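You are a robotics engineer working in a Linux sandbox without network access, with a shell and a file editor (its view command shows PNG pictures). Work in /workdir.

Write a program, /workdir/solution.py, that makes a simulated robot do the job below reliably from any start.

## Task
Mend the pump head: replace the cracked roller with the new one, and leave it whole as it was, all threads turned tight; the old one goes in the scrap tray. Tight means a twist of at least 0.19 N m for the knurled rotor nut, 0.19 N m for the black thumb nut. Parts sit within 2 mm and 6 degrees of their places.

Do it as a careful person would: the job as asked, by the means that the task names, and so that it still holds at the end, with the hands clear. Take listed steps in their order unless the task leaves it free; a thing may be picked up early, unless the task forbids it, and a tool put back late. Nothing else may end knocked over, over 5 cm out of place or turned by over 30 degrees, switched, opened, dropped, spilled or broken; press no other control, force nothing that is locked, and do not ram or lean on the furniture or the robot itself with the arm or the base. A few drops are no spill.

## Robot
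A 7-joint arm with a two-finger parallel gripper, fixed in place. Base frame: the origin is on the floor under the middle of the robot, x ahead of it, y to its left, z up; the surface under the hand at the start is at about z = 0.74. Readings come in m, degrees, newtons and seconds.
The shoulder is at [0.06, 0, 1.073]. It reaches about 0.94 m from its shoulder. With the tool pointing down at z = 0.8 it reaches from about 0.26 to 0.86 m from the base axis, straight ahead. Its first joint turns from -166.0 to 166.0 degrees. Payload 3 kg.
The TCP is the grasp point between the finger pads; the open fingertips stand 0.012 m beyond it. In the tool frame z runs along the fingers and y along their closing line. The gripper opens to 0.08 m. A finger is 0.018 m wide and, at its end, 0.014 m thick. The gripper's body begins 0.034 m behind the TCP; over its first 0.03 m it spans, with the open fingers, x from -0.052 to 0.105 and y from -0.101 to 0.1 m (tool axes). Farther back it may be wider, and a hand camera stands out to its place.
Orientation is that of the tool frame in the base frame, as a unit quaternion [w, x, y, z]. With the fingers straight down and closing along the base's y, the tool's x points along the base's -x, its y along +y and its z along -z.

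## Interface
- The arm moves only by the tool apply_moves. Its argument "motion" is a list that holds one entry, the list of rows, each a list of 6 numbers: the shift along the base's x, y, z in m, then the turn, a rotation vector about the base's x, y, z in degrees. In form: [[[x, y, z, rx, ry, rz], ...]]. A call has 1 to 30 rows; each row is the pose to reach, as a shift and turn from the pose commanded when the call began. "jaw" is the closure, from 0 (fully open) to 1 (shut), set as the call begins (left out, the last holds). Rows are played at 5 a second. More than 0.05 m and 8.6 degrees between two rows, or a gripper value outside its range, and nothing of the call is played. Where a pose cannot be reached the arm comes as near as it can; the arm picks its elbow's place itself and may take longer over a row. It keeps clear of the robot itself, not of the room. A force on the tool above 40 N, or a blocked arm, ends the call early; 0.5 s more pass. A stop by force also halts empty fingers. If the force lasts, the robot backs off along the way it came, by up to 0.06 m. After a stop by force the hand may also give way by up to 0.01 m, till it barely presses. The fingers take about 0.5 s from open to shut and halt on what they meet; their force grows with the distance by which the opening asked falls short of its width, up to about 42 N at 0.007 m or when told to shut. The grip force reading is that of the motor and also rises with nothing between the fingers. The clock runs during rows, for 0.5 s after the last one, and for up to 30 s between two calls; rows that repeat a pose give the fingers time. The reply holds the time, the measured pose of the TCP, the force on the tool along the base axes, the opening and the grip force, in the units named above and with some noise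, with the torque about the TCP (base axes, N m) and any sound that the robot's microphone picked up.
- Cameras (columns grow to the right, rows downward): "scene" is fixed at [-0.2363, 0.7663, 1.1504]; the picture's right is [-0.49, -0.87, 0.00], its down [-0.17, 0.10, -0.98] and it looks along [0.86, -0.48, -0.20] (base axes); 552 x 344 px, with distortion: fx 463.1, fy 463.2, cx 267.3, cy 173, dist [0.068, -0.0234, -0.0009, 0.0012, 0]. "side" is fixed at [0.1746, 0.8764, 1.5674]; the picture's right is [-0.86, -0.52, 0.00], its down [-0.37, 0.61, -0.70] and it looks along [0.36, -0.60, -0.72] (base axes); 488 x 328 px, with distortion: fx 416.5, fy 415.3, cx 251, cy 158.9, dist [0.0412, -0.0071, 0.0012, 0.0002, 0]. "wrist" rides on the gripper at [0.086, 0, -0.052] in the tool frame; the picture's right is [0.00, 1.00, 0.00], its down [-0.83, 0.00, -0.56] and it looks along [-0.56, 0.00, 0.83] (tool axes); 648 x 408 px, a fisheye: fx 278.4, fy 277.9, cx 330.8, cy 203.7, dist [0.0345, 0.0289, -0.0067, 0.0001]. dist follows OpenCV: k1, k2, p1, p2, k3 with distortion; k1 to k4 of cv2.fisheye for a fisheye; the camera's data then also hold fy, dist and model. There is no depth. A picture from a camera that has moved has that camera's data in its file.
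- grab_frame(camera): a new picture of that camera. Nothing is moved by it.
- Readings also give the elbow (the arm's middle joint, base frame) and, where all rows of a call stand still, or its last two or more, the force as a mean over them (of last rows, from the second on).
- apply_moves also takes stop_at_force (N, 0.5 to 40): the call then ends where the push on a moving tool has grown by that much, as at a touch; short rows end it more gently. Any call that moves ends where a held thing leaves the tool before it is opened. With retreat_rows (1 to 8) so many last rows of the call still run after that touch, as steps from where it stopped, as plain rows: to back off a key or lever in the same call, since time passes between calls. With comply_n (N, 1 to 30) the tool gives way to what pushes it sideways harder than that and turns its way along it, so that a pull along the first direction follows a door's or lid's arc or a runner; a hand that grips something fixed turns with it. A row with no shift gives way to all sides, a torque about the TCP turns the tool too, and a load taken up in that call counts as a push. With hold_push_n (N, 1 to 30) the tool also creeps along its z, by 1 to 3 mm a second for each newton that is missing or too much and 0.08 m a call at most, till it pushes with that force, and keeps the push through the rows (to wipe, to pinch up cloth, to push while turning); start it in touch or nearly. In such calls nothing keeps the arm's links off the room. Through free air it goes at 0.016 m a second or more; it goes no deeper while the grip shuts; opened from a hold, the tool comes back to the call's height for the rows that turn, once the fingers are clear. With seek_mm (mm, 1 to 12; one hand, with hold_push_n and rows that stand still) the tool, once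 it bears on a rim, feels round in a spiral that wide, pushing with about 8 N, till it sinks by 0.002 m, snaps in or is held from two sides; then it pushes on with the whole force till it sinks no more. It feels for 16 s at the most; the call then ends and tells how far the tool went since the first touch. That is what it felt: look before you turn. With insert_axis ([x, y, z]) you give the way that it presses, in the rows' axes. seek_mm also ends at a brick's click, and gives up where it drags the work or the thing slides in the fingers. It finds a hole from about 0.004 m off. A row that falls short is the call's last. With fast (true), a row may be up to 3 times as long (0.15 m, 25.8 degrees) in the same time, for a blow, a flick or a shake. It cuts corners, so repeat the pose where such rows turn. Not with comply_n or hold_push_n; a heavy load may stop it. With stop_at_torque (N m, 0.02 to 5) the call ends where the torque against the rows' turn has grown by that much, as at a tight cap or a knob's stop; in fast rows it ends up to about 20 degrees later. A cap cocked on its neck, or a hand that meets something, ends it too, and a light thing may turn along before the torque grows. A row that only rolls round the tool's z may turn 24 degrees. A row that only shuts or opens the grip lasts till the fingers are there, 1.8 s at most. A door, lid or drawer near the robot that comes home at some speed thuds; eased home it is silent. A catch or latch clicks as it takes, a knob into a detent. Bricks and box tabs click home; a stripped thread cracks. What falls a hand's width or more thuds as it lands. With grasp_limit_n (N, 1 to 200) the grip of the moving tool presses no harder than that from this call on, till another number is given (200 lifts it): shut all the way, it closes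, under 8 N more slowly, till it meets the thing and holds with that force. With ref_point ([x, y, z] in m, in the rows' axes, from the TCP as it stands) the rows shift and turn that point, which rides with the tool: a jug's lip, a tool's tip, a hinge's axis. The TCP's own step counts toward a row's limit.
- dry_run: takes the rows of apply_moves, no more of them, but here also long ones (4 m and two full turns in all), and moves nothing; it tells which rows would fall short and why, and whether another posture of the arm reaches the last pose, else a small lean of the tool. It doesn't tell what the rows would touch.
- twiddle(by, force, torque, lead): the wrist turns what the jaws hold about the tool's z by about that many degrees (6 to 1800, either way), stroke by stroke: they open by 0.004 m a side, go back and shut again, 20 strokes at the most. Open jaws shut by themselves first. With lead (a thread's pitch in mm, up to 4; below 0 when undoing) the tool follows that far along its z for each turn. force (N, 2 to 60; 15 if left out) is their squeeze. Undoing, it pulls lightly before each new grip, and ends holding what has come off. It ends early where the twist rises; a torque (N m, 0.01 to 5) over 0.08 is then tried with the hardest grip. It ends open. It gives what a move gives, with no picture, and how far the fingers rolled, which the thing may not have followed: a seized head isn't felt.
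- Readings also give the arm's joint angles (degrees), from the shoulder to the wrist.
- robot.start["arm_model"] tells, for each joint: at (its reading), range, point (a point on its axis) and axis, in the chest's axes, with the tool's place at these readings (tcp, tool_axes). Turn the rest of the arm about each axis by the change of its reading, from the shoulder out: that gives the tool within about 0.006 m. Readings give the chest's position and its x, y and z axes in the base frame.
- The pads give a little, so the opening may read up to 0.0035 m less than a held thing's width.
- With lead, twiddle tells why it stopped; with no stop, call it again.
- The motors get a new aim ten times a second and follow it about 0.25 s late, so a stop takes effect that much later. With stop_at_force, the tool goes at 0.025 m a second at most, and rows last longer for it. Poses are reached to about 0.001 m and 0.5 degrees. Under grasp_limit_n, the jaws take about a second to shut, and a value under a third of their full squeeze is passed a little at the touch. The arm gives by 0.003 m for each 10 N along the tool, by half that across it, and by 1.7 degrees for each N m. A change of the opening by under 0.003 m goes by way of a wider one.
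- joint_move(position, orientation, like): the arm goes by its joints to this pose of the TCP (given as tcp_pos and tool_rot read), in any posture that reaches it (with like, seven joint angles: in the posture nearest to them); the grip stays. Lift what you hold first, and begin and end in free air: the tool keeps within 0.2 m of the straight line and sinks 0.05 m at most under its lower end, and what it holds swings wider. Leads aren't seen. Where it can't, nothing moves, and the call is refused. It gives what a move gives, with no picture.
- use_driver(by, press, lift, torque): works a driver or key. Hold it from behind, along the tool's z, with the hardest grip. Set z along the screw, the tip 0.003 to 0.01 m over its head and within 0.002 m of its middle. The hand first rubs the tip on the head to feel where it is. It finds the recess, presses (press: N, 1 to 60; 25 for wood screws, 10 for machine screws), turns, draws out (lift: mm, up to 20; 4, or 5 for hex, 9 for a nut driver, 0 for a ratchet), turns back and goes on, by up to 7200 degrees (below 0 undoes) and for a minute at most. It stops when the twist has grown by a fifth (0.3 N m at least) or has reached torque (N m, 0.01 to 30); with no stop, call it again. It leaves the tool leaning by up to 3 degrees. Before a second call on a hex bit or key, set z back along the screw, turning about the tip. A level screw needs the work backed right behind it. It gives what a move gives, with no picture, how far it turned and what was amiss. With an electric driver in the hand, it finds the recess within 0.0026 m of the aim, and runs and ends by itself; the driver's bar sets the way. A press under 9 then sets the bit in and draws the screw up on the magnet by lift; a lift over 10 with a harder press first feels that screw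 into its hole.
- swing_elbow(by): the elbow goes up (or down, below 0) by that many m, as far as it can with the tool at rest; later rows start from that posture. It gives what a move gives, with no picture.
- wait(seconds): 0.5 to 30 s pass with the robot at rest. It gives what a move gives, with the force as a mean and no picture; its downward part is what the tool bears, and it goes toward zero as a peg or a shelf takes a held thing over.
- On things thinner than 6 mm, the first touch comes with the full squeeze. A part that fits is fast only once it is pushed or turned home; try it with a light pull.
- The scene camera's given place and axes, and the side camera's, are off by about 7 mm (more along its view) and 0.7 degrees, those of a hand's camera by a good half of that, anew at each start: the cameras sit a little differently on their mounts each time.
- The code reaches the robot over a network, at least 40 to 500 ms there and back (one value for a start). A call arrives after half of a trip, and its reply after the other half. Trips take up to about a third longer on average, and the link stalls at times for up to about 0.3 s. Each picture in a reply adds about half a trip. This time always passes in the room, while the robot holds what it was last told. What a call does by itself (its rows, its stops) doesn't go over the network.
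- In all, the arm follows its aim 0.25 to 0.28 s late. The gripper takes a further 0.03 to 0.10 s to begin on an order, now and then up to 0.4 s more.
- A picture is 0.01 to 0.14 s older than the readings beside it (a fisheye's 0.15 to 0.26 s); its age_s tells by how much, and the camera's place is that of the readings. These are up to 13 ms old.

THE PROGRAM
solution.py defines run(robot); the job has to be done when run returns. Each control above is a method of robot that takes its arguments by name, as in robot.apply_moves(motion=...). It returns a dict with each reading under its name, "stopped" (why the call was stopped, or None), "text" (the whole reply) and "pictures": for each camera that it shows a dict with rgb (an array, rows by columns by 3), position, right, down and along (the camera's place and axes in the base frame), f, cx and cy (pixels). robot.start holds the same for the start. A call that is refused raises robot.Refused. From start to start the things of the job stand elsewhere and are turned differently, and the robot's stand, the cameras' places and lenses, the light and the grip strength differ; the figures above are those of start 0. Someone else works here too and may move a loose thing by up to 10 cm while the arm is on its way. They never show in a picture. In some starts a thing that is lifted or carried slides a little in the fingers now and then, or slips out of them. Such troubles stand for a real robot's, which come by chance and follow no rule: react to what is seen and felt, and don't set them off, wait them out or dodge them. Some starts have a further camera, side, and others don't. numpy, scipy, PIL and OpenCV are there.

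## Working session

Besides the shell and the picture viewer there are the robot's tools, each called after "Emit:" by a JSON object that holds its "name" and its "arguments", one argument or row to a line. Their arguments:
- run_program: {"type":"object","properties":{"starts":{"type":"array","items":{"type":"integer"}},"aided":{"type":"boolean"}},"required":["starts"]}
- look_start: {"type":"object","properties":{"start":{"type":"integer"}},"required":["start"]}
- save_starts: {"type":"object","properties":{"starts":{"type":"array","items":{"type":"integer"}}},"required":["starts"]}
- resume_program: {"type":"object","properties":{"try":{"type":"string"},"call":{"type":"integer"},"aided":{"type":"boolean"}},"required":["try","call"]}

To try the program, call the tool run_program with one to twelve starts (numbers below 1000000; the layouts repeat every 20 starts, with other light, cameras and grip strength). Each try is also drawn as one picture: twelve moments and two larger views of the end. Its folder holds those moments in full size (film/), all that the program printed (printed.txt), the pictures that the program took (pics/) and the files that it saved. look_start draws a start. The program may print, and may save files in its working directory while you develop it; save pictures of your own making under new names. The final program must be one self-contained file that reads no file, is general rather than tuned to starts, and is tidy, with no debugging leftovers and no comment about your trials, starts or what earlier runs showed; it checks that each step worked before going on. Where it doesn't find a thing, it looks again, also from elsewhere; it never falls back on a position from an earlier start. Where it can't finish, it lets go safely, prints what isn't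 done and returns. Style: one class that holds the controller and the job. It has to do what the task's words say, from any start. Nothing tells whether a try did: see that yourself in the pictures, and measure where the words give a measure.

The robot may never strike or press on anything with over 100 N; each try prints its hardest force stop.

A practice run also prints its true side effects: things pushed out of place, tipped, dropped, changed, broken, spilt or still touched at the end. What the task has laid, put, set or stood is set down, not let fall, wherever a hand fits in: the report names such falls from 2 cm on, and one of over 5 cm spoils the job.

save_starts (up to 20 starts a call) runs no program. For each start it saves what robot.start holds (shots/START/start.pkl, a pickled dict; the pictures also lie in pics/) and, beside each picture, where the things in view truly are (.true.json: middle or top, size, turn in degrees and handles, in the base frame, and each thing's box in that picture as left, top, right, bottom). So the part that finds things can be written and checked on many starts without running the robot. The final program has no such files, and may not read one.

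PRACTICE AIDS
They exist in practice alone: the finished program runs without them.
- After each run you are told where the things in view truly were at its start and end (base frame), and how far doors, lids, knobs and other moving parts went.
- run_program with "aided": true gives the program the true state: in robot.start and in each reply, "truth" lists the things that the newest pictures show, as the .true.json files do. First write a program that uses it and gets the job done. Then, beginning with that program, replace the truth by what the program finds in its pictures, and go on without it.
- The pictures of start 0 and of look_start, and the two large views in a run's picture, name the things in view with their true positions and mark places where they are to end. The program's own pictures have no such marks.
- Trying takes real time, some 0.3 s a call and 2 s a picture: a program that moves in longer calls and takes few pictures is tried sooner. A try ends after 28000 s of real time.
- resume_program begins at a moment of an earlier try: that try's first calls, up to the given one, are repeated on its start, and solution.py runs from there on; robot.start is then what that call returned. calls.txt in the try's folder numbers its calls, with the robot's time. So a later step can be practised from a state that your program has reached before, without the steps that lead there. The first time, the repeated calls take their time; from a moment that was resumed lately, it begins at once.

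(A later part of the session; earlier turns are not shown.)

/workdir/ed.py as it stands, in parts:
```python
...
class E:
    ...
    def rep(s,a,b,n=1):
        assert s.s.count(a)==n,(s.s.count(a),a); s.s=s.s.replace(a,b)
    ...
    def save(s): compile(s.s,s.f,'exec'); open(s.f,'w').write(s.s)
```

```bash
cd /workdir && cat dev.py mkdev.sh lg.sh off.py ed.py; ls; ls runs | tail -30
```

```text
"""Development wrapper: logs what the program does to log.txt."""
import numpy as np, time, traceback, functools, inspect
np.set_printoptions(precision=1,suppress=True,linewidth=200)
NAMES={'thumb nut':'black thumb nut','spacer':'nylon spacer','cover':'pump cover','rotor nut':'knurled rotor nut','rotor plate':'rotor plate','new roller':'roller','cracked roller':'cracked roller'}
def short(v):
    if hasattr(v,'name') and hasattr(v,'seat'): return v.name
    if isinstance(v,dict): return 'view'
    if isinstance(v,(tuple,list)): return '('+', '.join(short(x) for x in v[:4])+')'
    if isinstance(v,np.ndarray): return str(v) if v.size<8 else 'arr'
    if isinstance(v,(float,np.floating)): return f'{v:.2f}'
    if hasattr(v,'as_quat'): return 'rot'
    return str(v)[:80]
class Proxy:
    def __init__(s,rb): s.rb=rb; s.start=rb.start; s.Refused=rb.Refused; s.n=0; s.job=None; s.f=open('log.txt','w',buffering=1); s.t=0; s.depth=0; s.truth=rb.start.get('truth'); s.pic=0
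    def log(s,*a): print(f'{s.n:4d} {s.t:6.1f}',' '*s.depth,*a,file=s.f)
    def __getattr__(s,name):
        def call(**kw):
            r=getattr(s.rb,name)(**kw); s.n+=1; s.t=r.get('time_s',s.t); j=s.job
            if r.get('truth'): s.truth=r['truth']
            if name=='grab_frame':
                s.pic+=1; s.log('. picture',s.pic)
                if r.get('truth') and j.held:
                    p=j.held; c=[t for t in r['truth'] if t['name']==NAMES[p.name]]
                    if c:
                        t=min(c,key=lambda t:np.linalg.norm(1000*np.array(t['centre'])-j.tcp))
                        foot=np.r_[1000*np.array(t['centre'][:2]),1000*t['foot_top_z'][0]]
                        s.log('T inhand',p.name,'true',j.rot.inv().apply(foot-j.tcp),'believed',p.offset,'tilt',t['tilt'],'twist',f"{j.nearest(j.split(j.rot)[0]-t['yaw']-p.twist,0,p.period or 360):.1f}")
                return r
            p=1000*np.array(r['tcp_pos']); loc=j.local(j.pump,p) if j is not None and j.pump is not None else p
            st=(r['stopped'] or '').replace('stopped in row','r').replace('the force on the tool changed by as much as was asked','TOUCH').replace("; the commanded pose now lies on the row's line, as far along as the tool got",'')
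            o={k:round(v,2) for k,v in kw.items() if k!='motion' and not isinstance(v,list)}
            snd=[l for l in r['text'].split('\n') if l.lower().startswith(('sound','heard'))]
            s.log('.',name[:5],len(kw['motion'][0]) if 'motion' in kw else '',o or '',loc,f"j7={r['joint angles'][6]:.0f} F={np.array(r.get('mean force',r['ft_force']))} Mz={r['moment'][2]} w={r['grip_width']*1000:.1f}",st[:260],snd or '')
            return r
        return call
TRACE='survey find_pump calibrate track_pump find_leaflet labels find_tray find_rotor_angle find_cracked_roller free_spot stance fit candidates grasp feel take_off unscrew screw_on tighten twist pinned insert carry put_down park discard approach pick_up remove install withdraw'.split()
def wrap(cls,extra=()):
    class Dev(cls): pass
    for name in TRACE+list(extra):
        if not hasattr(cls,name): continue
        def make(name):
            def f(self,*a,**k):
                px=self.robot; quiet=name in('fit','stance','candidates','labels')
                if not quiet: px.log('>',name,*[short(x) for x in a])
                px.depth+=1; t=time.process_time()
                try: r=getattr(cls,name)(self,*a,**k)
                except BaseException as e:
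                    px.depth-=1; px.log('!',name,repr(e)); raise
                px.depth-=1; px.log('<',name,*[x.name for x in a if hasattr(x,'seat')],'=',short(r),f'cpu {time.process_time()-t:.1f}')
                if name in('calibrate','track_pump'): px.log('pump',self.pump,'mount',self.mount) if name=='calibrate' else px.log('pump',self.pump)
                if name=='find_leaflet': px.log('leaflet',self.leaflet,None if self.leaflet is None else self.local(self.pump,self.leaflet[:3]))
                if name=='find_tray': px.log('tray',self.tray,self.local(self.pump,self.tray[:3]))
                if name=='find_rotor_angle': px.log('rotor',self.plate.seat)
                if name=='find_cracked_roller': px.log('cracked',self.old_roller.seat)
                if name=='approach' and px.truth:
                    c=[t for t in px.truth if t['name']==NAMES[a[0].name]]
                    if c:
                        t=min(c,key=lambda t:np.linalg.norm(1000*np.array(t['centre'][:2])-r[0][:2]))
                        px.log('T approach',a[0].name,'err',r[0][:3]-np.r_[1000*np.array(t['centre'][:2]),1000*t['foot_top_z'][0]],f"yaw err {self.nearest(r[0][3]-t['yaw'],0,a[0].period or 360):.1f}",'tilt',t['tilt'])
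                return r
            return f
        setattr(Dev,name,make(name))
    return Dev
def start(cls,robot,extra=()):
    px=Proxy(robot); job=wrap(cls,extra)(px); px.job=job; return job
def run(cls,robot,extra=()):
    job=start(cls,robot,extra)
    try: job.run()
    except Exception: traceback.print_exc(); job.robot.log(traceback.format_exc())
#!/bin/bash
# solution.py = the program + the logging wrapper
cd /workdir
python3 - <<'PY'
s=open('pump.py').read()
i=s.index('def run(robot):')
open('solution.py','w').write(s[:i]+'def run(robot):\n    import sys; sys.path.insert(0,"/workdir"); import dev\n    dev.run(PumpHeadRepair,robot)\n')
PY
#!/bin/bash
# condensed log: top-level steps
grep -E '^ *[0-9]+ +[0-9.]+ {1,3}[<!] |leaflets \[|T approach|T inhand' $1/log.txt | grep -vE '< (fit|candidates|stance|free_spot|park|find_leaflets|find_tray)' | sed -E 's/ cpu [0-9.]+//' | cut -c1-150
"""Offline harness: a job object with the calibration of a logged run, and its pictures."""
import re,glob,json,pickle,cv2,importlib,numpy as np,pump
np.set_printoptions(precision=1,suppress=True,linewidth=200)
def num(s): return np.array([float(x) for x in re.findall(r'-?\d+\.?\d*',s)])
def job(run):
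    st=pickle.load(open('/workdir/shots/%d/start.pkl'%(int(run.split('start')[1])%20),'rb'))
    class R: start=st; Refused=Exception
    j=pump.PumpHeadRepair(R); j.log=open(f'/workdir/runs/{run}/log.txt').read().split('\n'); j.files=sorted(glob.glob(f'/workdir/runs/{run}/pics/*wrist.png'),key=lambda f:int(f.split('/')[-1].split('_')[0]))
    v=num([l for l in j.log if ' mount ' in l][0].split('pump')[1]); j.pump=v[:4]; j.mount=v[4:]; return j
def view(j,n,gap=None):
    f=j.files[n]; d=json.load(open(f[:-4]+'.json')); d['rgb']=cv2.imread(f)[:,:,::-1].copy()
    i=[k for k,l in enumerate(j.log) if l.endswith(f'. picture {n}')][0]
    j.gap=gap or float(re.search(r'w=(\S+)',[l for l in j.log[:i] if ' w=' in l][-1])[1]); return j.prepare('wrist',d)
import re
class E:
    def __init__(s,f='/workdir/pump.py'): s.f=f; s.s=open(f).read()
    def rep(s,a,b,n=1):
        assert s.s.count(a)==n,(s.s.count(a),a); s.s=s.s.replace(a,b)
    def span(s,name):
        m=re.search(r'^(    @\w+\n)?    def '+name+r'\(',s.s,re.M); assert m,name
        e=re.compile(r'^(    @\w+\n    def |    def |    # ---|def )',re.M).search(s.s,m.end()); return m.start(),e.start()
    def fn(s,name,text):
        a,b=s.span(name); s.s=s.s[:a]+(text.strip('\n')+'\n\n' if text.strip() else '')+s.s[b:]
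    def after(s,name,text):
        a,b=s.span(name); s.s=s.s[:b]+text.strip('\n')+'\n\n'+s.s[b:]
    def save(s): compile(s.s,s.f,'exec'); open(s.f,'w').write(s.s)
__pycache__
base0.py
cal0.py
dev.py
ed.py
ins.py
lg.sh
lib.py
mkdev.sh
mos.py
off.py
old
pics
pump.py
runs
shots
solution.py
start0
t.py
tmp
tq.py
v1.py
vis.py
009_start11
009_start14
009_start16
009_start17
009_start18
009_start19
009_start2
009_start4
009_start5
009_start6
009_start8
009_start9
010_start3
011_start2
011_start9
012_start0
012_start3
012_start7
013_start20
013_start22
013_start25
013_start28
013_start29
013_start30
013_start31
013_start34
013_start36
013_start37
013_start38
013_start39
```

```bash
cd /workdir && python3 - <<'PY'
from ed import E
e=E()
e.rep("scores * ((v > 80) & (abs(u) < 280)).T, poses, 0.5)","scores * ((v > 80) & (v < 330) & (abs(u) < 280)).T, poses, 0.55)")
e.save()
PY
./mkdev.sh
```

```text
(no output)
```

Emit:
{"name": "run_program", "arguments": {
  "starts": [21,24,26,32,33,35,36,37,23,27,40,49],
  "aided": true
}}

```text
start 21: the program ran to its end; ended at 136 s after 80 calls; force stops 2, the hardest at 40 N; side effects: rp cover is still touched; rp nut is still touched; picture: runs/014_start21/film.png
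truly, at the start (base frame, m): roller middle [0.563, 0.393, 0.831], turned -45.0 degrees; roller middle [0.519, 0.381, 0.831], turned -45.0 degrees; roller middle [0.252, 0.548, 0.753], turned -64.0 degrees; rotor plate middle [0.548, 0.378, 0.853], turned -45.0 degrees; pump cover middle [0.544, 0.375, 0.899], turned -45.0 degrees; nylon spacer middle [0.496, 0.424, 0.897], turned -45.0 degrees; nylon spacer middle [0.593, 0.326, 0.897], turned -45.0 degrees; knurled rotor nut middle [0.544, 0.375, 0.868], turned -45.0 degrees; black thumb nut middle [0.496, 0.424, 0.907], turned -45.0 degrees; black thumb nut middle [0.593, 0.326, 0.907], turned -45.0 degrees; cracked roller middle [0.551, 0.35, 0.831], turned -45.0 degrees; scrap top [0.662, 0.183, 0.744], turned -43.0 degrees; roller pump middle [0.544, 0.375, 0.826], turned -45.0 degrees; spares dish middle [0.389, 0.502, 0.746], turned -39.0 degrees; scrap tray middle [0.662, 0.183, 0.751], turned -43.0 degrees
truly, at the end (base frame, m): roller middle [0.562, 0.393, 0.831], turned -45.0 degrees; roller middle [0.519, 0.382, 0.831], turned -45.0 degrees; roller middle [0.252, 0.548, 0.753], turned -64.0 degrees; rotor plate middle [0.548, 0.379, 0.853], turned -45.0 degrees; pump cover middle [0.544, 0.375, 0.899], turned -45.0 degrees; nylon spacer middle [0.495, 0.423, 0.897], turned -45.0 degrees; nylon spacer middle [0.593, 0.326, 0.897], turned -45.0 degrees; knurled rotor nut middle [0.544, 0.375, 0.868], turned -45.0 degrees; black thumb nut middle [0.456, 0.371, 0.898], turned -83.0 degrees; black thumb nut middle [0.593, 0.326, 0.907], turned -45.0 degrees; cracked roller middle [0.551, 0.35, 0.831], turned -45.0 degrees; scrap top [0.662, 0.183, 0.744], turned -43.0 degrees; roller pump middle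 [0.544, 0.375, 0.826], turned -45.0 degrees; spares dish middle [0.389, 0.502, 0.746], turned -39.0 degrees; pump leaflet middle [0.67, 0.598, 0.873], turned -34.0 degrees; scrap tray middle [0.662, 0.183, 0.751], turned -43.0 degrees
Stopped: the arm was stopped on its way: stopped in row 9: the force on the tool passed its limit at 40 N (the readings are from after the stop); the commanded pose is now the measured one. Not done: take off the thumb nut; take off the thumb nut; take off the spacer; take off the spacer; take off the cover; take off the rotor nut; find the rotor's angle; take off the rotor plate; find the cracked roller; put the cracked roller in the scrap tray; fit the new roller; fit the rotor plate; fit the rotor nut; fit the cover; fit the spacer; fit the spacer; fit the thumb nut; fit the thumb nut.
While withdrawing: the arm was stopped on its way: stopped in row 4: the force on the tool passed its limit at 40 N (the readings are from after the stop); the commanded pose is now the measured one

start 24: the program ran to its end; ended at 133 s after 78 calls; force stops 2, the hardest at 40 N; side effects: rp cover is still touched; rp nut is still touched; picture: runs/014_start24/film.png
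truly, at the start (base frame, m): roller middle [0.626, -0.22, 0.831], turned -90.0 degrees; roller middle [0.587, -0.197, 0.831], turned -90.0 degrees; roller middle [0.4, -0.188, 0.753], turned -105.0 degrees; rotor plate middle [0.605, -0.22, 0.853], turned -90.0 degrees; pump cover middle [0.6, -0.22, 0.899], turned -90.0 degrees; nylon spacer middle [0.6, -0.151, 0.897], turned -90.0 degrees; nylon spacer middle [0.6, -0.289, 0.897], turned -90.0 degrees; knurled rotor nut middle [0.6, -0.22, 0.868], turned -90.0 degrees; black thumb nut middle [0.6, -0.151, 0.907], turned -90.0 degrees; black thumb nut middle [0.6, -0.289, 0.907], turned -90.0 degrees; cracked roller middle [0.587, -0.242, 0.831], turned -90.0 degrees; scrap top [0.525, -0.46, 0.744], turned -70.0 degrees; spares dish middle [0.58, -0.02, 0.746], turned -84.0 degrees
truly, at the end (base frame, m): roller middle [0.625, -0.219, 0.831], turned -90.0 degrees; roller middle [0.587, -0.197, 0.831], turned -90.0 degrees; roller middle [0.4, -0.188, 0.753], turned -105.0 degrees; rotor plate middle [0.605, -0.219, 0.853], turned -90.0 degrees; pump cover middle [0.6, -0.219, 0.899], turned -90.0 degrees; nylon spacer middle [0.6, -0.15, 0.897], turned -90.0 degrees; knurled rotor nut middle [0.6, -0.219, 0.868], turned -90.0 degrees; black thumb nut middle [0.53, -0.159, 0.898], turned -95.0 degrees; black thumb nut middle [0.6, -0.288, 0.907], turned -90.0 degrees; cracked roller middle [0.587, -0.242, 0.831], turned -90.0 degrees; scrap top [0.525, -0.46, 0.744], turned -70.0 degrees; roller pump middle [0.6, -0.219, 0.826], turned -90.0 degrees; spares dish middle [0.58, -0.02, 0.746], turned -84.0 degrees; scrap tray middle [0.525, -0.46, 0.751], turned -70.0 degrees; pump leaflet middle [0.887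, -0.21, 0.873], turned -100.0 degrees; hose barb middle [0.699, 0.175, 0.759], turned 90.0 degrees
Stopped: the arm was stopped on its way: stopped in row 9: the force on the tool passed its limit at 40 N (the readings are from after the stop); the commanded pose is now the measured one. Not done: take off the thumb nut; take off the thumb nut; take off the spacer; take off the spacer; take off the cover; take off the rotor nut; find the rotor's angle; take off the rotor plate; find the cracked roller; put the cracked roller in the scrap tray; fit the new roller; fit the rotor plate; fit the rotor nut; fit the cover; fit the spacer; fit the spacer; fit the thumb nut; fit the thumb nut.
While withdrawing: the arm was stopped on its way: stopped in row 3: the force on the tool passed its limit at 40 N (the readings are from after the stop); the commanded pose is now the measured one

start 26: the program ran to its end; ended at 153 s after 86 calls; force stops 1, the hardest at 40 N; side effects: none; picture: runs/014_start26/film.png
truly, at the start (base frame, m): roller middle [0.634, 0.393, 0.831], turned -45.0 degrees; roller middle [0.59, 0.381, 0.831], turned -45.0 degrees; roller middle [0.497, 0.3, 0.753], turned -145.0 degrees; rotor plate middle [0.619, 0.378, 0.853], turned -45.0 degrees; pump cover middle [0.615, 0.375, 0.899], turned -45.0 degrees; nylon spacer middle [0.566, 0.424, 0.897], turned -45.0 degrees; nylon spacer middle [0.664, 0.326, 0.897], turned -45.0 degrees; knurled rotor nut middle [0.615, 0.375, 0.868], turned -45.0 degrees; black thumb nut middle [0.566, 0.424, 0.907], turned -45.0 degrees; black thumb nut middle [0.664, 0.326, 0.907], turned -45.0 degrees; cracked roller middle [0.622, 0.35, 0.831], turned -45.0 degrees; scrap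 top [0.709, 0.192, 0.744], turned -59.0 degrees
truly, at the end (base frame, m): roller middle [0.633, 0.393, 0.831], turned -45.0 degrees; roller middle [0.59, 0.382, 0.831], turned -45.0 degrees; roller middle [0.497, 0.3, 0.753], turned -145.0 degrees; rotor plate middle [0.619, 0.379, 0.853], turned -45.0 degrees; pump cover middle [0.615, 0.375, 0.899], turned -45.0 degrees; nylon spacer middle [0.567, 0.424, 0.897], turned -45.0 degrees; nylon spacer middle [0.664, 0.326, 0.897], turned -45.0 degrees; knurled rotor nut middle [0.615, 0.375, 0.868], turned -45.0 degrees; black thumb nut middle [0.416, 0.228, 0.746], turned 35.0 degrees; black thumb nut middle [0.664, 0.326, 0.907], turned -45.0 degrees; cracked roller middle [0.622, 0.35, 0.831], turned -45.0 degrees; scrap top [0.709, 0.192, 0.744], turned -59.0 degrees; roller pump middle [0.615, 0.375, 0.826], turned -45.0 degrees; spares dish middle [0.46, 0.502, 0.746], turned -39.0 degrees; scrap tray middle [0.709, 0.192, 0.751], turned -59.0 degrees
Stopped: the arm was stopped on its way: stopped in row 13: the force on the tool passed its limit at 40 N (the readings are from after the stop); the commanded pose is now the measured one. Not done: take off the thumb nut; take off the thumb nut; take off the spacer; take off the spacer; take off the cover; take off the rotor nut; find the rotor's angle; take off the rotor plate; find the cracked roller; put the cracked roller in the scrap tray; fit the new roller; fit the rotor plate; fit the rotor nut; fit the cover; fit the spacer; fit the spacer; fit the thumb nut; fit the thumb nut.

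start 32: the program ran to its end; ended at 145 s after 82 calls; force stops 1, the hardest at 40 N; side effects: none; picture: runs/014_start32/film.png
truly, at the start (base frame, m): roller middle [0.598, 0.358, 0.831], turned -45.0 degrees; roller middle [0.555, 0.346, 0.831], turned -45.0 degrees; roller middle [0.464, 0.278, 0.753], turned 40.0 degrees; rotor plate middle [0.584, 0.343, 0.853], turned -45.0 degrees; pump cover middle [0.58, 0.339, 0.899], turned -45.0 degrees; nylon spacer middle [0.531, 0.388, 0.897], turned -45.0 degrees; nylon spacer middle [0.629, 0.291, 0.897], turned -45.0 degrees; knurled rotor nut middle [0.58, 0.339, 0.868], turned -45.0 degrees; black thumb nut middle [0.531, 0.388, 0.907], turned -45.0 degrees; black thumb nut middle [0.629, 0.291, 0.907], turned -45.0 degrees; cracked roller middle [0.587, 0.314, 0.831], turned -45.0 degrees; scrap top [0.683, 0.166, 0.744], turned -154.0 degrees
truly, at the end (base frame, m): roller middle [0.598, 0.358, 0.831], turned -45.0 degrees; roller middle [0.555, 0.346, 0.831], turned -45.0 degrees; roller middle [0.464, 0.278, 0.753], turned 40.0 degrees; rotor plate middle [0.583, 0.343, 0.853], turned -45.0 degrees; pump cover middle [0.58, 0.34, 0.899], turned -45.0 degrees; nylon spacer middle [0.532, 0.389, 0.897], turned -46.0 degrees; nylon spacer middle [0.629, 0.291, 0.897], turned -45.0 degrees; knurled rotor nut middle [0.58, 0.34, 0.868], turned -45.0 degrees; black thumb nut middle [0.381, 0.192, 0.746], turned 149.0 degrees; black thumb nut middle [0.629, 0.291, 0.907], turned -45.0 degrees; cracked roller middle [0.586, 0.314, 0.831], turned -45.0 degrees; scrap top [0.683, 0.166, 0.744], turned -154.0 degrees; roller pump middle [0.58, 0.34, 0.826], turned -45.0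 degrees; spares dish middle [0.424, 0.467, 0.746], turned -39.0 degrees; scrap tray middle [0.683, 0.166, 0.751], turned -154.0 degrees
Stopped: the arm was stopped on its way: stopped in row 13: the force on the tool passed its limit at 40 N (the readings are from after the stop); the commanded pose is now the measured one. Not done: take off the thumb nut; take off the thumb nut; take off the spacer; take off the spacer; take off the cover; take off the rotor nut; find the rotor's angle; take off the rotor plate; find the cracked roller; put the cracked roller in the scrap tray; fit the new roller; fit the rotor plate; fit the rotor nut; fit the cover; fit the spacer; fit the spacer; fit the thumb nut; fit the thumb nut.

start 33: the program ran to its end; ended at 134 s after 81 calls; force stops 2, the hardest at 40 N; side effects: rp cover is still touched; rp nut is still touched; picture: runs/014_start33/film.png
truly, at the start (base frame, m): roller middle [0.634, 0.322, 0.831], turned -45.0 degrees; roller middle [0.59, 0.311, 0.831], turned -45.0 degrees; roller middle [0.41, 0.313, 0.753], turned 2.0 degrees; rotor plate middle [0.619, 0.308, 0.853], turned -45.0 degrees; pump cover middle [0.615, 0.304, 0.899], turned -45.0 degrees; nylon spacer middle [0.566, 0.353, 0.897], turned -45.0 degrees; nylon spacer middle [0.664, 0.255, 0.897], turned -45.0 degrees; knurled rotor nut middle [0.615, 0.304, 0.868], turned -45.0 degrees; black thumb nut middle [0.566, 0.353, 0.907], turned -45.0 degrees; black thumb nut middle [0.664, 0.255, 0.907], turned -45.0 degrees; cracked roller middle [0.622, 0.279, 0.831], turned -45.0 degrees; scrap top [0.663, 0.071, 0.744], turned -20.0 degrees
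truly, at the end (base frame, m): roller middle [0.634, 0.323, 0.831], turned -45.0 degrees; roller middle [0.59, 0.312, 0.831], turned -45.0 degrees; roller middle [0.41, 0.313, 0.753], turned 2.0 degrees; rotor plate middle [0.619, 0.308, 0.853], turned -45.0 degrees; pump cover middle [0.615, 0.305, 0.899], turned -45.0 degrees; nylon spacer middle [0.566, 0.353, 0.897], turned -45.0 degrees; nylon spacer middle [0.664, 0.256, 0.897], turned -45.0 degrees; knurled rotor nut middle [0.615, 0.305, 0.868], turned -45.0 degrees; black thumb nut middle [0.526, 0.3, 0.898], turned -106.0 degrees; black thumb nut middle [0.664, 0.256, 0.907], turned -45.0 degrees; cracked roller middle [0.622, 0.28, 0.831], turned -45.0 degrees; scrap top [0.663, 0.071, 0.744], turned -20.0 degrees; roller pump middle [0.615, 0.305, 0.826], turned -45.0 degrees; spares dish middle [0.46, 0.431, 0.746], turned -39.0 degrees; scrap tray middle [0.663, 0.071, 0.751], turned -20.0 degrees; pump leaflet middle [0.831, 0.462, 0.873], turned -51.0 degrees
Stopped: the arm was stopped on its way: stopped in row 9: the force on the tool passed its limit at 40 N (the readings are from after the stop); the commanded pose is now the measured one. Not done: take off the thumb nut; take off the thumb nut; take off the spacer; take off the spacer; take off the cover; take off the rotor nut; find the rotor's angle; take off the rotor plate; find the cracked roller; put the cracked roller in the scrap tray; fit the new roller; fit the rotor plate; fit the rotor nut; fit the cover; fit the spacer; fit the spacer; fit the thumb nut; fit the thumb nut.
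While withdrawing: the arm was stopped on its way: stopped in row 3: the force on the tool passed its limit at 40 N (the readings are from after the stop); the commanded pose is now the measured one

start 35: the program ran to its end; ended at 1041 s after 487 calls; force stops 0; side effects: none; picture: runs/014_start35/film.png
truly, at the start (base frame, m): roller middle [0.669, 0.429, 0.831], turned -45.0 degrees; roller middle [0.625, 0.417, 0.831], turned -45.0 degrees; roller middle [0.434, 0.44, 0.753], turned 13.0 degrees; rotor plate middle [0.654, 0.414, 0.853], turned -45.0 degrees; pump cover middle [0.651, 0.41, 0.899], turned -45.0 degrees; nylon spacer middle [0.602, 0.459, 0.897], turned -45.0 degrees; nylon spacer middle [0.699, 0.361, 0.897], turned -45.0 degrees; knurled rotor nut middle [0.651, 0.41, 0.868], turned -45.0 degrees; black thumb nut middle [0.602, 0.459, 0.907], turned -45.0 degrees; black thumb nut middle [0.699, 0.361, 0.907], turned -45.0 degrees; cracked roller middle [0.657, 0.385, 0.831], turned -45.0 degrees; scrap top [0.766, 0.26, 0.744], turned -72.0 degrees
truly, at the end (base frame, m): roller middle [0.679, 0.434, 0.831], turned -38.0 degrees; roller middle [0.637, 0.417, 0.831], turned -38.0 degrees; roller middle [0.672, 0.39, 0.831], turned 111.0 degrees; rotor plate middle [0.666, 0.418, 0.853], turned -38.0 degrees; pump cover middle [0.663, 0.414, 0.899], turned -38.0 degrees; nylon spacer middle [0.552, 0.162, 0.744], turned -28.0 degrees; nylon spacer middle [0.699, 0.36, 0.897], turned -52.0 degrees; knurled rotor nut middle [0.663, 0.414, 0.868], turned -82.0 degrees; black thumb nut middle [0.451, 0.259, 0.746], turned 127.0 degrees; black thumb nut middle [0.502, 0.21, 0.746], turned 135.0 degrees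; cracked roller middle [0.767, 0.257, 0.757], turned -15.0 degrees; scrap top [0.766, 0.26, 0.744], turned -72.0 degrees; spares dish middle [0.495, 0.537, 0.746], turned -39.0 degrees
Stopped: the spacer was not found. Not done: fit the spacer; fit the spacer; fit the thumb nut; fit the thumb nut.

start 36: the program ran to its end; ended at 170 s after 91 calls; force stops 1, the hardest at 40 N; side effects: none; picture: runs/014_start36/film.png
truly, at the start (base frame, m): roller middle [0.634, 0.393, 0.831], turned -45.0 degrees; roller middle [0.59, 0.381, 0.831], turned -45.0 degrees; roller middle [0.397, 0.336, 0.757], turned 126.0 degrees; rotor plate middle [0.619, 0.378, 0.853], turned -45.0 degrees; pump cover middle [0.615, 0.375, 0.899], turned -45.0 degrees; nylon spacer middle [0.566, 0.424, 0.897], turned -45.0 degrees; nylon spacer middle [0.664, 0.326, 0.897], turned -45.0 degrees; knurled rotor nut middle [0.615, 0.375, 0.868], turned -45.0 degrees; black thumb nut middle [0.566, 0.424, 0.907], turned -45.0 degrees; black thumb nut middle [0.664, 0.326, 0.907], turned -45.0 degrees; cracked roller middle [0.622, 0.35, 0.831], turned -45.0 degrees; scrap top [0.69, 0.151, 0.744], turned -54.0 degrees
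truly, at the end (base frame, m): roller middle [0.633, 0.393, 0.831], turned -43.0 degrees; roller middle [0.59, 0.379, 0.831], turned -45.0 degrees; roller middle [0.397, 0.336, 0.757], turned 126.0 degrees; rotor plate middle [0.619, 0.377, 0.853], turned -42.0 degrees; pump cover middle [0.615, 0.374, 0.899], turned -42.0 degrees; nylon spacer middle [0.564, 0.42, 0.897], turned -34.0 degrees; nylon spacer middle [0.667, 0.327, 0.897], turned -42.0 degrees; knurled rotor nut middle [0.615, 0.374, 0.868], turned -42.0 degrees; black thumb nut middle [0.419, 0.229, 0.746], turned -143.0 degrees; black thumb nut middle [0.667, 0.327, 0.907], turned -42.0 degrees; cracked roller middle [0.624, 0.349, 0.831], turned -43.0 degrees; scrap top [0.69, 0.151, 0.744], turned -54.0 degrees; spares dish middle [0.424, 0.344, 0.746], turned -72.0 degrees; roller pump middle [0.615, 0.374, 0.826], turned -42.0 degrees; scrap tray middle [0.69, 0.151, 0.751], turned -54.0 degrees
Stopped: the arm was stopped on its way: stopped in row 12: the force on the tool passed its limit at 40 N (the readings are from after the stop); the commanded pose is now the measured one. Not done: take off the thumb nut; take off the thumb nut; take off the spacer; take off the spacer; take off the cover; take off the rotor nut; find the rotor's angle; take off the rotor plate; find the cracked roller; put the cracked roller in the scrap tray; fit the new roller; fit the rotor plate; fit the rotor nut; fit the cover; fit the spacer; fit the spacer; fit the thumb nut; fit the thumb nut.

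start 37: the program ran to its end; ended at 174 s after 94 calls; force stops 2, the hardest at 40 N; side effects: rp cover is still touched; rp nut is still touched; picture: runs/014_start37/film.png
truly, at the start (base frame, m): roller middle [0.626, -0.17, 0.831], turned -90.0 degrees; roller middle [0.587, -0.147, 0.831], turned -90.0 degrees; roller middle [0.583, 0.071, 0.757], turned -120.0 degrees; rotor plate middle [0.605, -0.17, 0.853], turned -90.0 degrees; pump cover middle [0.6, -0.17, 0.899], turned -90.0 degrees; nylon spacer middle [0.6, -0.101, 0.897], turned -90.0 degrees; nylon spacer middle [0.6, -0.239, 0.897], turned -90.0 degrees; knurled rotor nut middle [0.6, -0.17, 0.868], turned -90.0 degrees; black thumb nut middle [0.6, -0.101, 0.907], turned -90.0 degrees; black thumb nut middle [0.6, -0.239, 0.907], turned -90.0 degrees; cracked roller middle [0.587, -0.193, 0.831], turned -90.0 degrees; scrap top [0.542, -0.452, 0.744], turned -74.0 degrees
truly, at the end (base frame, m): roller middle [0.626, -0.169, 0.831], turned -90.0 degrees; roller middle [0.587, -0.147, 0.831], turned -90.0 degrees; roller middle [0.583, 0.071, 0.757], turned -120.0 degrees; rotor plate middle [0.605, -0.169, 0.853], turned -90.0 degrees; pump cover middle [0.6, -0.169, 0.899], turned -90.0 degrees; nylon spacer middle [0.6, -0.101, 0.897], turned -90.0 degrees; nylon spacer middle [0.6, -0.238, 0.897], turned -90.0 degrees; knurled rotor nut middle [0.6, -0.169, 0.868], turned -90.0 degrees; black thumb nut middle [0.535, -0.112, 0.898], turned -73.0 degrees; black thumb nut middle [0.6, -0.238, 0.907], turned -90.0 degrees; cracked roller middle [0.587, -0.192, 0.831], turned -90.0 degrees; scrap top [0.542, -0.452, 0.744], turned -74.0 degrees; roller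 pump middle [0.6, -0.169, 0.826], turned -90.0 degrees; spares dish middle [0.558, 0.055, 0.746], turned -102.0 degrees; pump leaflet middle [0.814, -0.062, 0.873], turned -93.0 degrees; scrap tray middle [0.542, -0.452, 0.751], turned -74.0 degrees
Stopped: the arm was stopped on its way: stopped in row 9: the force on the tool passed its limit at 40 N (the readings are from after the stop); the commanded pose is now the measured one. Not done: take off the thumb nut; take off the thumb nut; take off the spacer; take off the spacer; take off the cover; take off the rotor nut; find the rotor's angle; take off the rotor plate; find the cracked roller; put the cracked roller in the scrap tray; fit the new roller; fit the rotor plate; fit the rotor nut; fit the cover; fit the spacer; fit the spacer; fit the thumb nut; fit the thumb nut.
While withdrawing: the arm was stopped on its way: stopped in row 4: the force on the tool passed its limit at 40 N (the readings are from after the stop); the commanded pose is now the measured one

start 23: the program ran to its end; ended at 142 s after 78 calls; force stops 2, the hardest at 40 N; side effects: rp cover is still touched; rp nut is still touched; picture: runs/014_start23/film.png
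truly, at the start (base frame, m): roller middle [0.563, 0.464, 0.831], turned -45.0 degrees; roller middle [0.519, 0.452, 0.831], turned -45.0 degrees; roller middle [0.555, 0.259, 0.753], turned 39.0 degrees; rotor plate middle [0.548, 0.449, 0.853], turned -45.0 degrees; pump cover middle [0.544, 0.445, 0.899], turned -45.0 degrees; nylon spacer middle [0.496, 0.494, 0.897], turned -45.0 degrees; nylon spacer middle [0.593, 0.397, 0.897], turned -45.0 degrees; knurled rotor nut middle [0.544, 0.445, 0.868], turned -45.0 degrees; black thumb nut middle [0.496, 0.494, 0.907], turned -45.0 degrees; black thumb nut middle [0.593, 0.397, 0.907], turned -45.0 degrees; cracked roller middle [0.551, 0.42, 0.831], turned -45.0 degrees; scrap top [0.687, 0.285, 0.744], turned -41.0 degrees
truly, at the end (base frame, m): roller middle [0.563, 0.465, 0.831], turned -45.0 degrees; roller middle [0.52, 0.453, 0.831], turned -45.0 degrees; roller middle [0.555, 0.259, 0.753], turned 39.0 degrees; rotor plate middle [0.548, 0.45, 0.853], turned -45.0 degrees; pump cover middle [0.544, 0.446, 0.899], turned -45.0 degrees; nylon spacer middle [0.496, 0.495, 0.897], turned -45.0 degrees; knurled rotor nut middle [0.544, 0.446, 0.868], turned -45.0 degrees; black thumb nut middle [0.454, 0.443, 0.898], turned -104.0 degrees; black thumb nut middle [0.593, 0.397, 0.907], turned -45.0 degrees; cracked roller middle [0.551, 0.422, 0.831], turned -45.0 degrees; scrap top [0.687, 0.285, 0.744], turned -41.0 degrees; roller pump middle [0.544, 0.446, 0.826], turned -45.0 degrees; spares dish middle [0.389, 0.573, 0.746], turned -39.0 degrees; scrap tray middle [0.687, 0.285, 0.751], turned -41.0 degrees; pump leaflet middle [0.788, 0.548, 0.873], turned -32.0 degrees; hose barb middle [0.335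, 0.795, 0.759], turned 135.0 degrees
Stopped: the arm was stopped on its way: stopped in row 10: the force on the tool passed its limit at 40 N (the readings are from after the stop); the commanded pose is now the measured one. Not done: take off the thumb nut; take off the thumb nut; take off the spacer; take off the spacer; take off the cover; take off the rotor nut; find the rotor's angle; take off the rotor plate; find the cracked roller; put the cracked roller in the scrap tray; fit the new roller; fit the rotor plate; fit the rotor nut; fit the cover; fit the spacer; fit the spacer; fit the thumb nut; fit the thumb nut.
While withdrawing: the arm was stopped on its way: stopped in row 3: the force on the tool passed its limit at 40 N (the readings are from after the stop); the commanded pose is now the measured one

start 27: the program ran to its end; ended at 157 s after 84 calls; force stops 1, the hardest at 40 N; side effects: none; picture: runs/014_start27/film.png
truly, at the start (base frame, m): roller middle [0.563, 0.464, 0.831], turned -45.0 degrees; roller middle [0.519, 0.452, 0.831], turned -45.0 degrees; roller middle [0.274, 0.603, 0.753], turned 174.0 degrees; rotor plate middle [0.548, 0.449, 0.853], turned -45.0 degrees; pump cover middle [0.544, 0.445, 0.899], turned -45.0 degrees; nylon spacer middle [0.496, 0.494, 0.897], turned -45.0 degrees; nylon spacer middle [0.593, 0.397, 0.897], turned -45.0 degrees; knurled rotor nut middle [0.544, 0.445, 0.868], turned -45.0 degrees; black thumb nut middle [0.496, 0.494, 0.907], turned -45.0 degrees; black thumb nut middle [0.593, 0.397, 0.907], turned -45.0 degrees; cracked roller middle [0.551, 0.42, 0.831], turned -45.0 degrees; scrap top [0.716, 0.289, 0.744], turned -74.0 degrees; spares dish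 middle [0.389, 0.573, 0.746], turned -39.0 degrees; roller pump middle [0.544, 0.445, 0.826], turned -45.0 degrees
truly, at the end (base frame, m): roller middle [0.561, 0.466, 0.831], turned -45.0 degrees; roller middle [0.517, 0.454, 0.831], turned -46.0 degrees; roller middle [0.274, 0.603, 0.753], turned 174.0 degrees; rotor plate middle [0.547, 0.451, 0.853], turned -45.0 degrees; pump cover middle [0.543, 0.448, 0.899], turned -45.0 degrees; nylon spacer middle [0.494, 0.496, 0.897], turned -49.0 degrees; nylon spacer middle [0.592, 0.399, 0.897], turned -45.0 degrees; knurled rotor nut middle [0.543, 0.448, 0.868], turned -45.0 degrees; black thumb nut middle [0.345, 0.296, 0.746], turned 127.0 degrees; black thumb nut middle [0.592, 0.399, 0.907], turned -45.0 degrees; cracked roller middle [0.549, 0.422, 0.831], turned -45.0 degrees; scrap top [0.716, 0.289, 0.744], turned -74.0 degrees; roller pump middle [0.543, 0.448, 0.826], turned -45.0 degrees; spares dish middle [0.389, 0.573, 0.746], turned -39.0 degrees
Stopped: the arm was stopped on its way: stopped in row 5: the force on the tool passed its limit at 40 N (the readings are from after the stop); the commanded pose is now the measured one. Not done: take off the thumb nut; take off the thumb nut; take off the spacer; take off the spacer; take off the cover; take off the rotor nut; find the rotor's angle; take off the rotor plate; find the cracked roller; put the cracked roller in the scrap tray; fit the new roller; fit the rotor plate; fit the rotor nut; fit the cover; fit the spacer; fit the spacer; fit the thumb nut; fit the thumb nut.

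start 40: the program ran to its end; ended at 171 s after 83 calls; force stops 1, the hardest at 40 N; side effects: none; picture: runs/014_start40/film.png
truly, at the start (base frame, m): roller middle [0.634, 0.464, 0.831], turned -45.0 degrees; roller middle [0.59, 0.452, 0.831], turned -45.0 degrees; roller middle [0.463, 0.345, 0.753], turned 147.0 degrees; rotor plate middle [0.619, 0.449, 0.853], turned -45.0 degrees; pump cover middle [0.615, 0.445, 0.899], turned -45.0 degrees; nylon spacer middle [0.566, 0.494, 0.897], turned -45.0 degrees; nylon spacer middle [0.664, 0.397, 0.897], turned -45.0 degrees; knurled rotor nut middle [0.615, 0.445, 0.868], turned -45.0 degrees; black thumb nut middle [0.566, 0.494, 0.907], turned -45.0 degrees; black thumb nut middle [0.664, 0.397, 0.907], turned -45.0 degrees; cracked roller middle [0.622, 0.42, 0.831], turned -45.0 degrees; scrap top [0.702, 0.193, 0.744], turned -57.0 degrees; spares dish middle [0.46, 0.573, 0.746], turned -39.0 degrees; roller pump middle [0.615, 0.445, 0.826], turned -45.0 degrees
truly, at the end (base frame, m): roller middle [0.634, 0.465, 0.831], turned -45.0 degrees; roller middle [0.59, 0.452, 0.831], turned -45.0 degrees; roller middle [0.463, 0.345, 0.753], turned 147.0 degrees; rotor plate middle [0.619, 0.45, 0.853], turned -45.0 degrees; pump cover middle [0.615, 0.446, 0.899], turned -45.0 degrees; nylon spacer middle [0.567, 0.495, 0.897], turned -65.0 degrees; nylon spacer middle [0.664, 0.397, 0.897], turned -45.0 degrees; knurled rotor nut middle [0.615, 0.446, 0.868], turned -45.0 degrees; black thumb nut middle [0.415, 0.297, 0.746], turned 121.0 degrees; black thumb nut middle [0.664, 0.397, 0.907], turned -45.0 degrees; cracked roller middle [0.622, 0.42, 0.831], turned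 -45.0 degrees; scrap top [0.702, 0.193, 0.744], turned -57.0 degrees; roller pump middle [0.615, 0.446, 0.826], turned -45.0 degrees; spares dish middle [0.46, 0.573, 0.746], turned -39.0 degrees; scrap tray middle [0.702, 0.193, 0.751], turned -57.0 degrees
Stopped: the arm was stopped on its way: stopped in row 5: the force on the tool passed its limit at 40 N (the readings are from after the stop); the commanded pose is now the measured one. Not done: take off the thumb nut; take off the thumb nut; take off the spacer; take off the spacer; take off the cover; take off the rotor nut; find the rotor's angle; take off the rotor plate; find the cracked roller; put the cracked roller in the scrap tray; fit the new roller; fit the rotor plate; fit the rotor nut; fit the cover; fit the spacer; fit the spacer; fit the thumb nut; fit the thumb nut.

start 49: the program ran to its end; ended at 171 s after 89 calls; force stops 1, the hardest at 40 N; side effects: none; picture: runs/014_start49/film.png
truly, at the start (base frame, m): roller middle [0.563, 0.464, 0.831], turned -45.0 degrees; roller middle [0.519, 0.452, 0.831], turned -45.0 degrees; roller middle [0.482, 0.677, 0.753], turned 90.0 degrees; rotor plate middle [0.548, 0.449, 0.853], turned -45.0 degrees; pump cover middle [0.544, 0.445, 0.899], turned -45.0 degrees; nylon spacer middle [0.496, 0.494, 0.897], turned -45.0 degrees; nylon spacer middle [0.593, 0.397, 0.897], turned -45.0 degrees; knurled rotor nut middle [0.544, 0.445, 0.868], turned -45.0 degrees; black thumb nut middle [0.496, 0.494, 0.907], turned -45.0 degrees; black thumb nut middle [0.593, 0.397, 0.907], turned -45.0 degrees; cracked roller middle [0.551, 0.42, 0.831], turned -45.0 degrees; scrap top [0.752, 0.316, 0.744], turned -26.0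 degrees
truly, at the end (base frame, m): roller middle [0.563, 0.464, 0.831], turned -45.0 degrees; roller middle [0.519, 0.453, 0.831], turned -45.0 degrees; roller middle [0.482, 0.677, 0.753], turned 90.0 degrees; rotor plate middle [0.548, 0.45, 0.853], turned -45.0 degrees; pump cover middle [0.544, 0.446, 0.899], turned -45.0 degrees; nylon spacer middle [0.496, 0.495, 0.897], turned -47.0 degrees; nylon spacer middle [0.593, 0.397, 0.897], turned -45.0 degrees; knurled rotor nut middle [0.544, 0.446, 0.868], turned -45.0 degrees; black thumb nut middle [0.344, 0.296, 0.746], turned 118.0 degrees; black thumb nut middle [0.593, 0.397, 0.907], turned -45.0 degrees; cracked roller middle [0.551, 0.421, 0.831], turned -45.0 degrees; scrap top [0.752, 0.316, 0.744], turned -26.0 degrees; roller pump middle [0.544, 0.446, 0.826], turned -45.0 degrees; spares dish middle [0.389, 0.573, 0.746], turned -39.0 degrees
Stopped: the arm was stopped on its way: stopped in row 14: the force on the tool passed its limit at 40 N (the readings are from after the stop); the commanded pose is now the measured one. Not done: take off the thumb nut; take off the thumb nut; take off the spacer; take off the spacer; take off the cover; take off the rotor nut; find the rotor's angle; take off the rotor plate; find the cracked roller; put the cracked roller in the scrap tray; fit the new roller; fit the rotor plate; fit the rotor nut; fit the cover; fit the spacer; fit the spacer; fit the thumb nut; fit the thumb nut.
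```

```bash
cd /workdir && tail -22 runs/014_start21/log.txt | cut -c1-230; echo; tail -25 runs/014_start26/log.txt | cut -c1-230; echo; ./lg.sh runs/014_start35 | tail -30
```

```text
  72  122.4     . apply 14  [-69.3  -1.  181.4] j7=84 F=[-0.1 -0.8 -0.3] Mz=-0.01 w=34.8  
  73  126.0     . apply 14 {'jaw': 1.0} [-69.4  -0.6 182.4] j7=-185 F=[-0.9  0.2  2.5] Mz=0.01 w=24.3  
  74  127.6     . apply 5 {'stop_at_force': 7} [-68.5   0.  188.8] j7=-185 F=[-0.5  0.2 -0.4] Mz=-0.02 w=24.3  
  74  127.6    < unscrew thumb nut = 913.00 cpu 0.1
  75  128.8    . apply 3 {'stop_at_force': 10} [-68.8  -0.9 192.9] j7=-185 F=[0.3 0.2 0.1] Mz=0.01 w=24.3  
  75  128.8   < take_off thumb nut = True cpu 0.2
  75  128.8   > park
  75  128.8    > carry [347.3 227.2 754.8] rot
  76  129.8     . apply 2  [-69.   -1.2 200.3] j7=-185 F=[ 0.5 -0.2  0.4] Mz=0.03 w=24.3  
  77  132.1     . apply 13  [-61.1 -56.8 166.4] j7=-134 F=[-0.6 -1.3  1.6] Mz=-0.02 w=24.5 r 9: the force on the tool passed its limit at 40 N (the readings are from after the stop); the commanded pose is now the measured one 
  78  133.2     . wait  {'seconds': 0.6} [-61.3 -56.5 166.4] j7=-134 F=[-0.2 -0.4  1.2] Mz=-0.04 w=24.5  
  78  133.2    ! carry RuntimeError('the arm was stopped on its way: stopped in row 9: the force on the tool passed its limit at 40 N (the readings are from after the stop); the commanded pose is now the measured one')
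  78  133.2   ! park RuntimeError('the arm was stopped on its way: stopped in row 9: the force on the tool passed its limit at 40 N (the readings are from after the stop); the commanded pose is now the measured one')
  78  133.2  ! remove RuntimeError('the arm was stopped on its way: stopped in row 9: the force on the tool passed its limit at 40 N (the readings are from after the stop); the commanded pose is now the measured one')
  78  133.2  > withdraw
  78  133.2   > park
  78  133.2    > carry [347.3 227.2 754.8] rot
  79  134.5     . apply 19  [-59.6 -66.2 165.2] j7=-121 F=[-1.4 -0.8  3.4] Mz=0.01 w=24.5 r 4: the force on the tool passed its limit at 40 N (the readings are from after the stop); the commanded pose is now the measured one 
  80  135.7     . wait  {'seconds': 0.6} [-59.6 -65.9 165.3] j7=-120 F=[-0.3 -0.4  0.8] Mz=-0.01 w=24.5  
  80  135.7    ! carry RuntimeError('the arm was stopped on its way: stopped in row 4: the force on the tool passed its limit at 40 N (the readings are from after the stop); the commanded pose is now the measured one')
  80  135.7   ! park RuntimeError('the arm was stopped on its way: stopped in row 4: the force on the tool passed its limit at 40 N (the readings are from after the stop); the commanded pose is now the measured one')
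  80  135.7  < withdraw = None cpu 0.0

  76  132.4    < unscrew thumb nut = 912.82 cpu 0.2
  77  133.6    . apply 3 {'stop_at_force': 10} [-68.6   0.3 192. ] j7=-180 F=[-0.4 -0.4 -1. ] Mz=-0.03 w=24.7  
  77  133.6   < take_off thumb nut = True cpu 0.2
  77  133.6   > park
  77  133.6    > carry [417.5 227.3 754.1] rot
  78  134.7     . apply 2  [-68.1  -0.8 199.1] j7=-180 F=[ 0.   0.7 -0.1] Mz=-0.04 w=24.7  
  79  137.8     . apply 13  [ -61.9 -108.6  163.8] j7=-104 F=[ 0.1 -1.3  0.1] Mz=0.02 w=24.7 r 13: the force on the tool passed its limit at 40 N (the readings are from after the stop); the commanded pose is now the measured one 
  80  139.0     . wait  {'seconds': 0.6} [ -63.1 -108.2  163.9] j7=-104 F=[-0.1  0.2  0.2] Mz=0.01 w=24.7  
  80  139.0    ! carry RuntimeError('the arm was stopped on its way: stopped in row 13: the force on the tool passed its limit at 40 N (the readings are from after the stop); the commanded pose is now the measured one')
  80  139.0   ! park RuntimeError('the arm was stopped on its way: stopped in row 13: the force on the tool passed its limit at 40 N (the readings are from after the stop); the commanded pose is now the measured one')
  80  139.0  ! remove RuntimeError('the arm was stopped on its way: stopped in row 13: the force on the tool passed its limit at 40 N (the readings are from after the stop); the commanded pose is now the measured one')
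  80  139.0  > withdraw
  80  139.0   > park
  80  139.0    > carry [417.5 227.3 754.1] rot
  81  142.6     . apply 15  [ -36.2 -243.1   61.9] j7=-2 F=[-0.9 -0.2  0.1] Mz=-0.01 w=24.6  
  81  142.6    < carry = None cpu 0.0
  81  142.6    > put_down [417.5 227.3 754.1]
  82  145.4     . apply 11 {'stop_at_force': 4} [ -36.7 -243.5   24.2] j7=2 F=[-0.2  0.3 -0.1] Mz=-0.01 w=24.6  
  83  147.9     . apply 14 {'stop_at_force': 3} [ -37.  -243.1   14.1] j7=3 F=[-0.1 -0.1  1.2] Mz=0.02 w=24.6 r 10: TOUCH 
  84  149.1     . apply 2 {'jaw': 0.55} [ -36.3 -243.9   14. ] j7=3 F=[ 0.  0. -0.] Mz=0.0 w=35.7  
  84  149.1    < put_down = True cpu 0.0
  84  149.1   < park = None cpu 0.0
  85  151.8   . apply 10  [ -36.9 -243.8  215. ] j7=-16 F=[-0.4 -0.4  0.2] Mz=0.04 w=35.7  
  86  153.4   . apply 5  [ -36.7 -242.8  330.2] j7=-18 F=[-0.1  0.6 -0.2] Mz=0.02 w=35.7  
  86  153.4  < withdraw = None cpu 0.0

 270  586.8   < pick_up new roller = None
 275  604.1   < insert new roller = True
 285  625.9   < feel new roller = 0.58
 285  625.9  < install new roller = None
 302  659.7    T approach rotor plate err [ 0.8 -4.5 -0.3] yaw err -29.2 tilt 0
 306  668.9   < pick_up rotor plate = None
 311  683.1   < insert rotor plate = True
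 321  702.2   < feel rotor plate = 0.58
 321  702.2  < install rotor plate = None
 329  717.6    T approach rotor nut err [ 0.1 -0.6  0. ] yaw err -126.0 tilt 0
 332  724.7   < pick_up rotor nut = None
 337  736.5   < insert rotor nut = True
 363  810.3   < screw_on rotor nut = True
 373  827.1   < feel rotor nut = 0.68
 373  827.1  < install rotor nut = None
 381  843.1    T approach cover err [ 0.5 -0.1 -0.9] yaw err -0.1 tilt 0
 385  852.0   < pick_up cover = None
 400  876.5   < insert cover = False
 414  905.7    T approach cover err [-0.3 -0.2 -0.4] yaw err -0.0 tilt 0
 417  913.0   < pick_up cover = None
 426  933.9   < insert cover = True
 436  948.4   < feel cover = 0.58
 436  948.4  < install cover = None
 444  964.6    T approach spacer err [ 0.4  0.2 -0.8] yaw err 52.0 tilt 0
 447  971.8   < pick_up spacer = None
 452  985.5   < insert spacer = True
 465 1004.4   < feel spacer = None
 486 1038.8   ! pick_up RuntimeError('the spacer was not found')
 486 1038.8  ! install RuntimeError('the spacer was not found')
 487 1040.8  < withdraw = None
```

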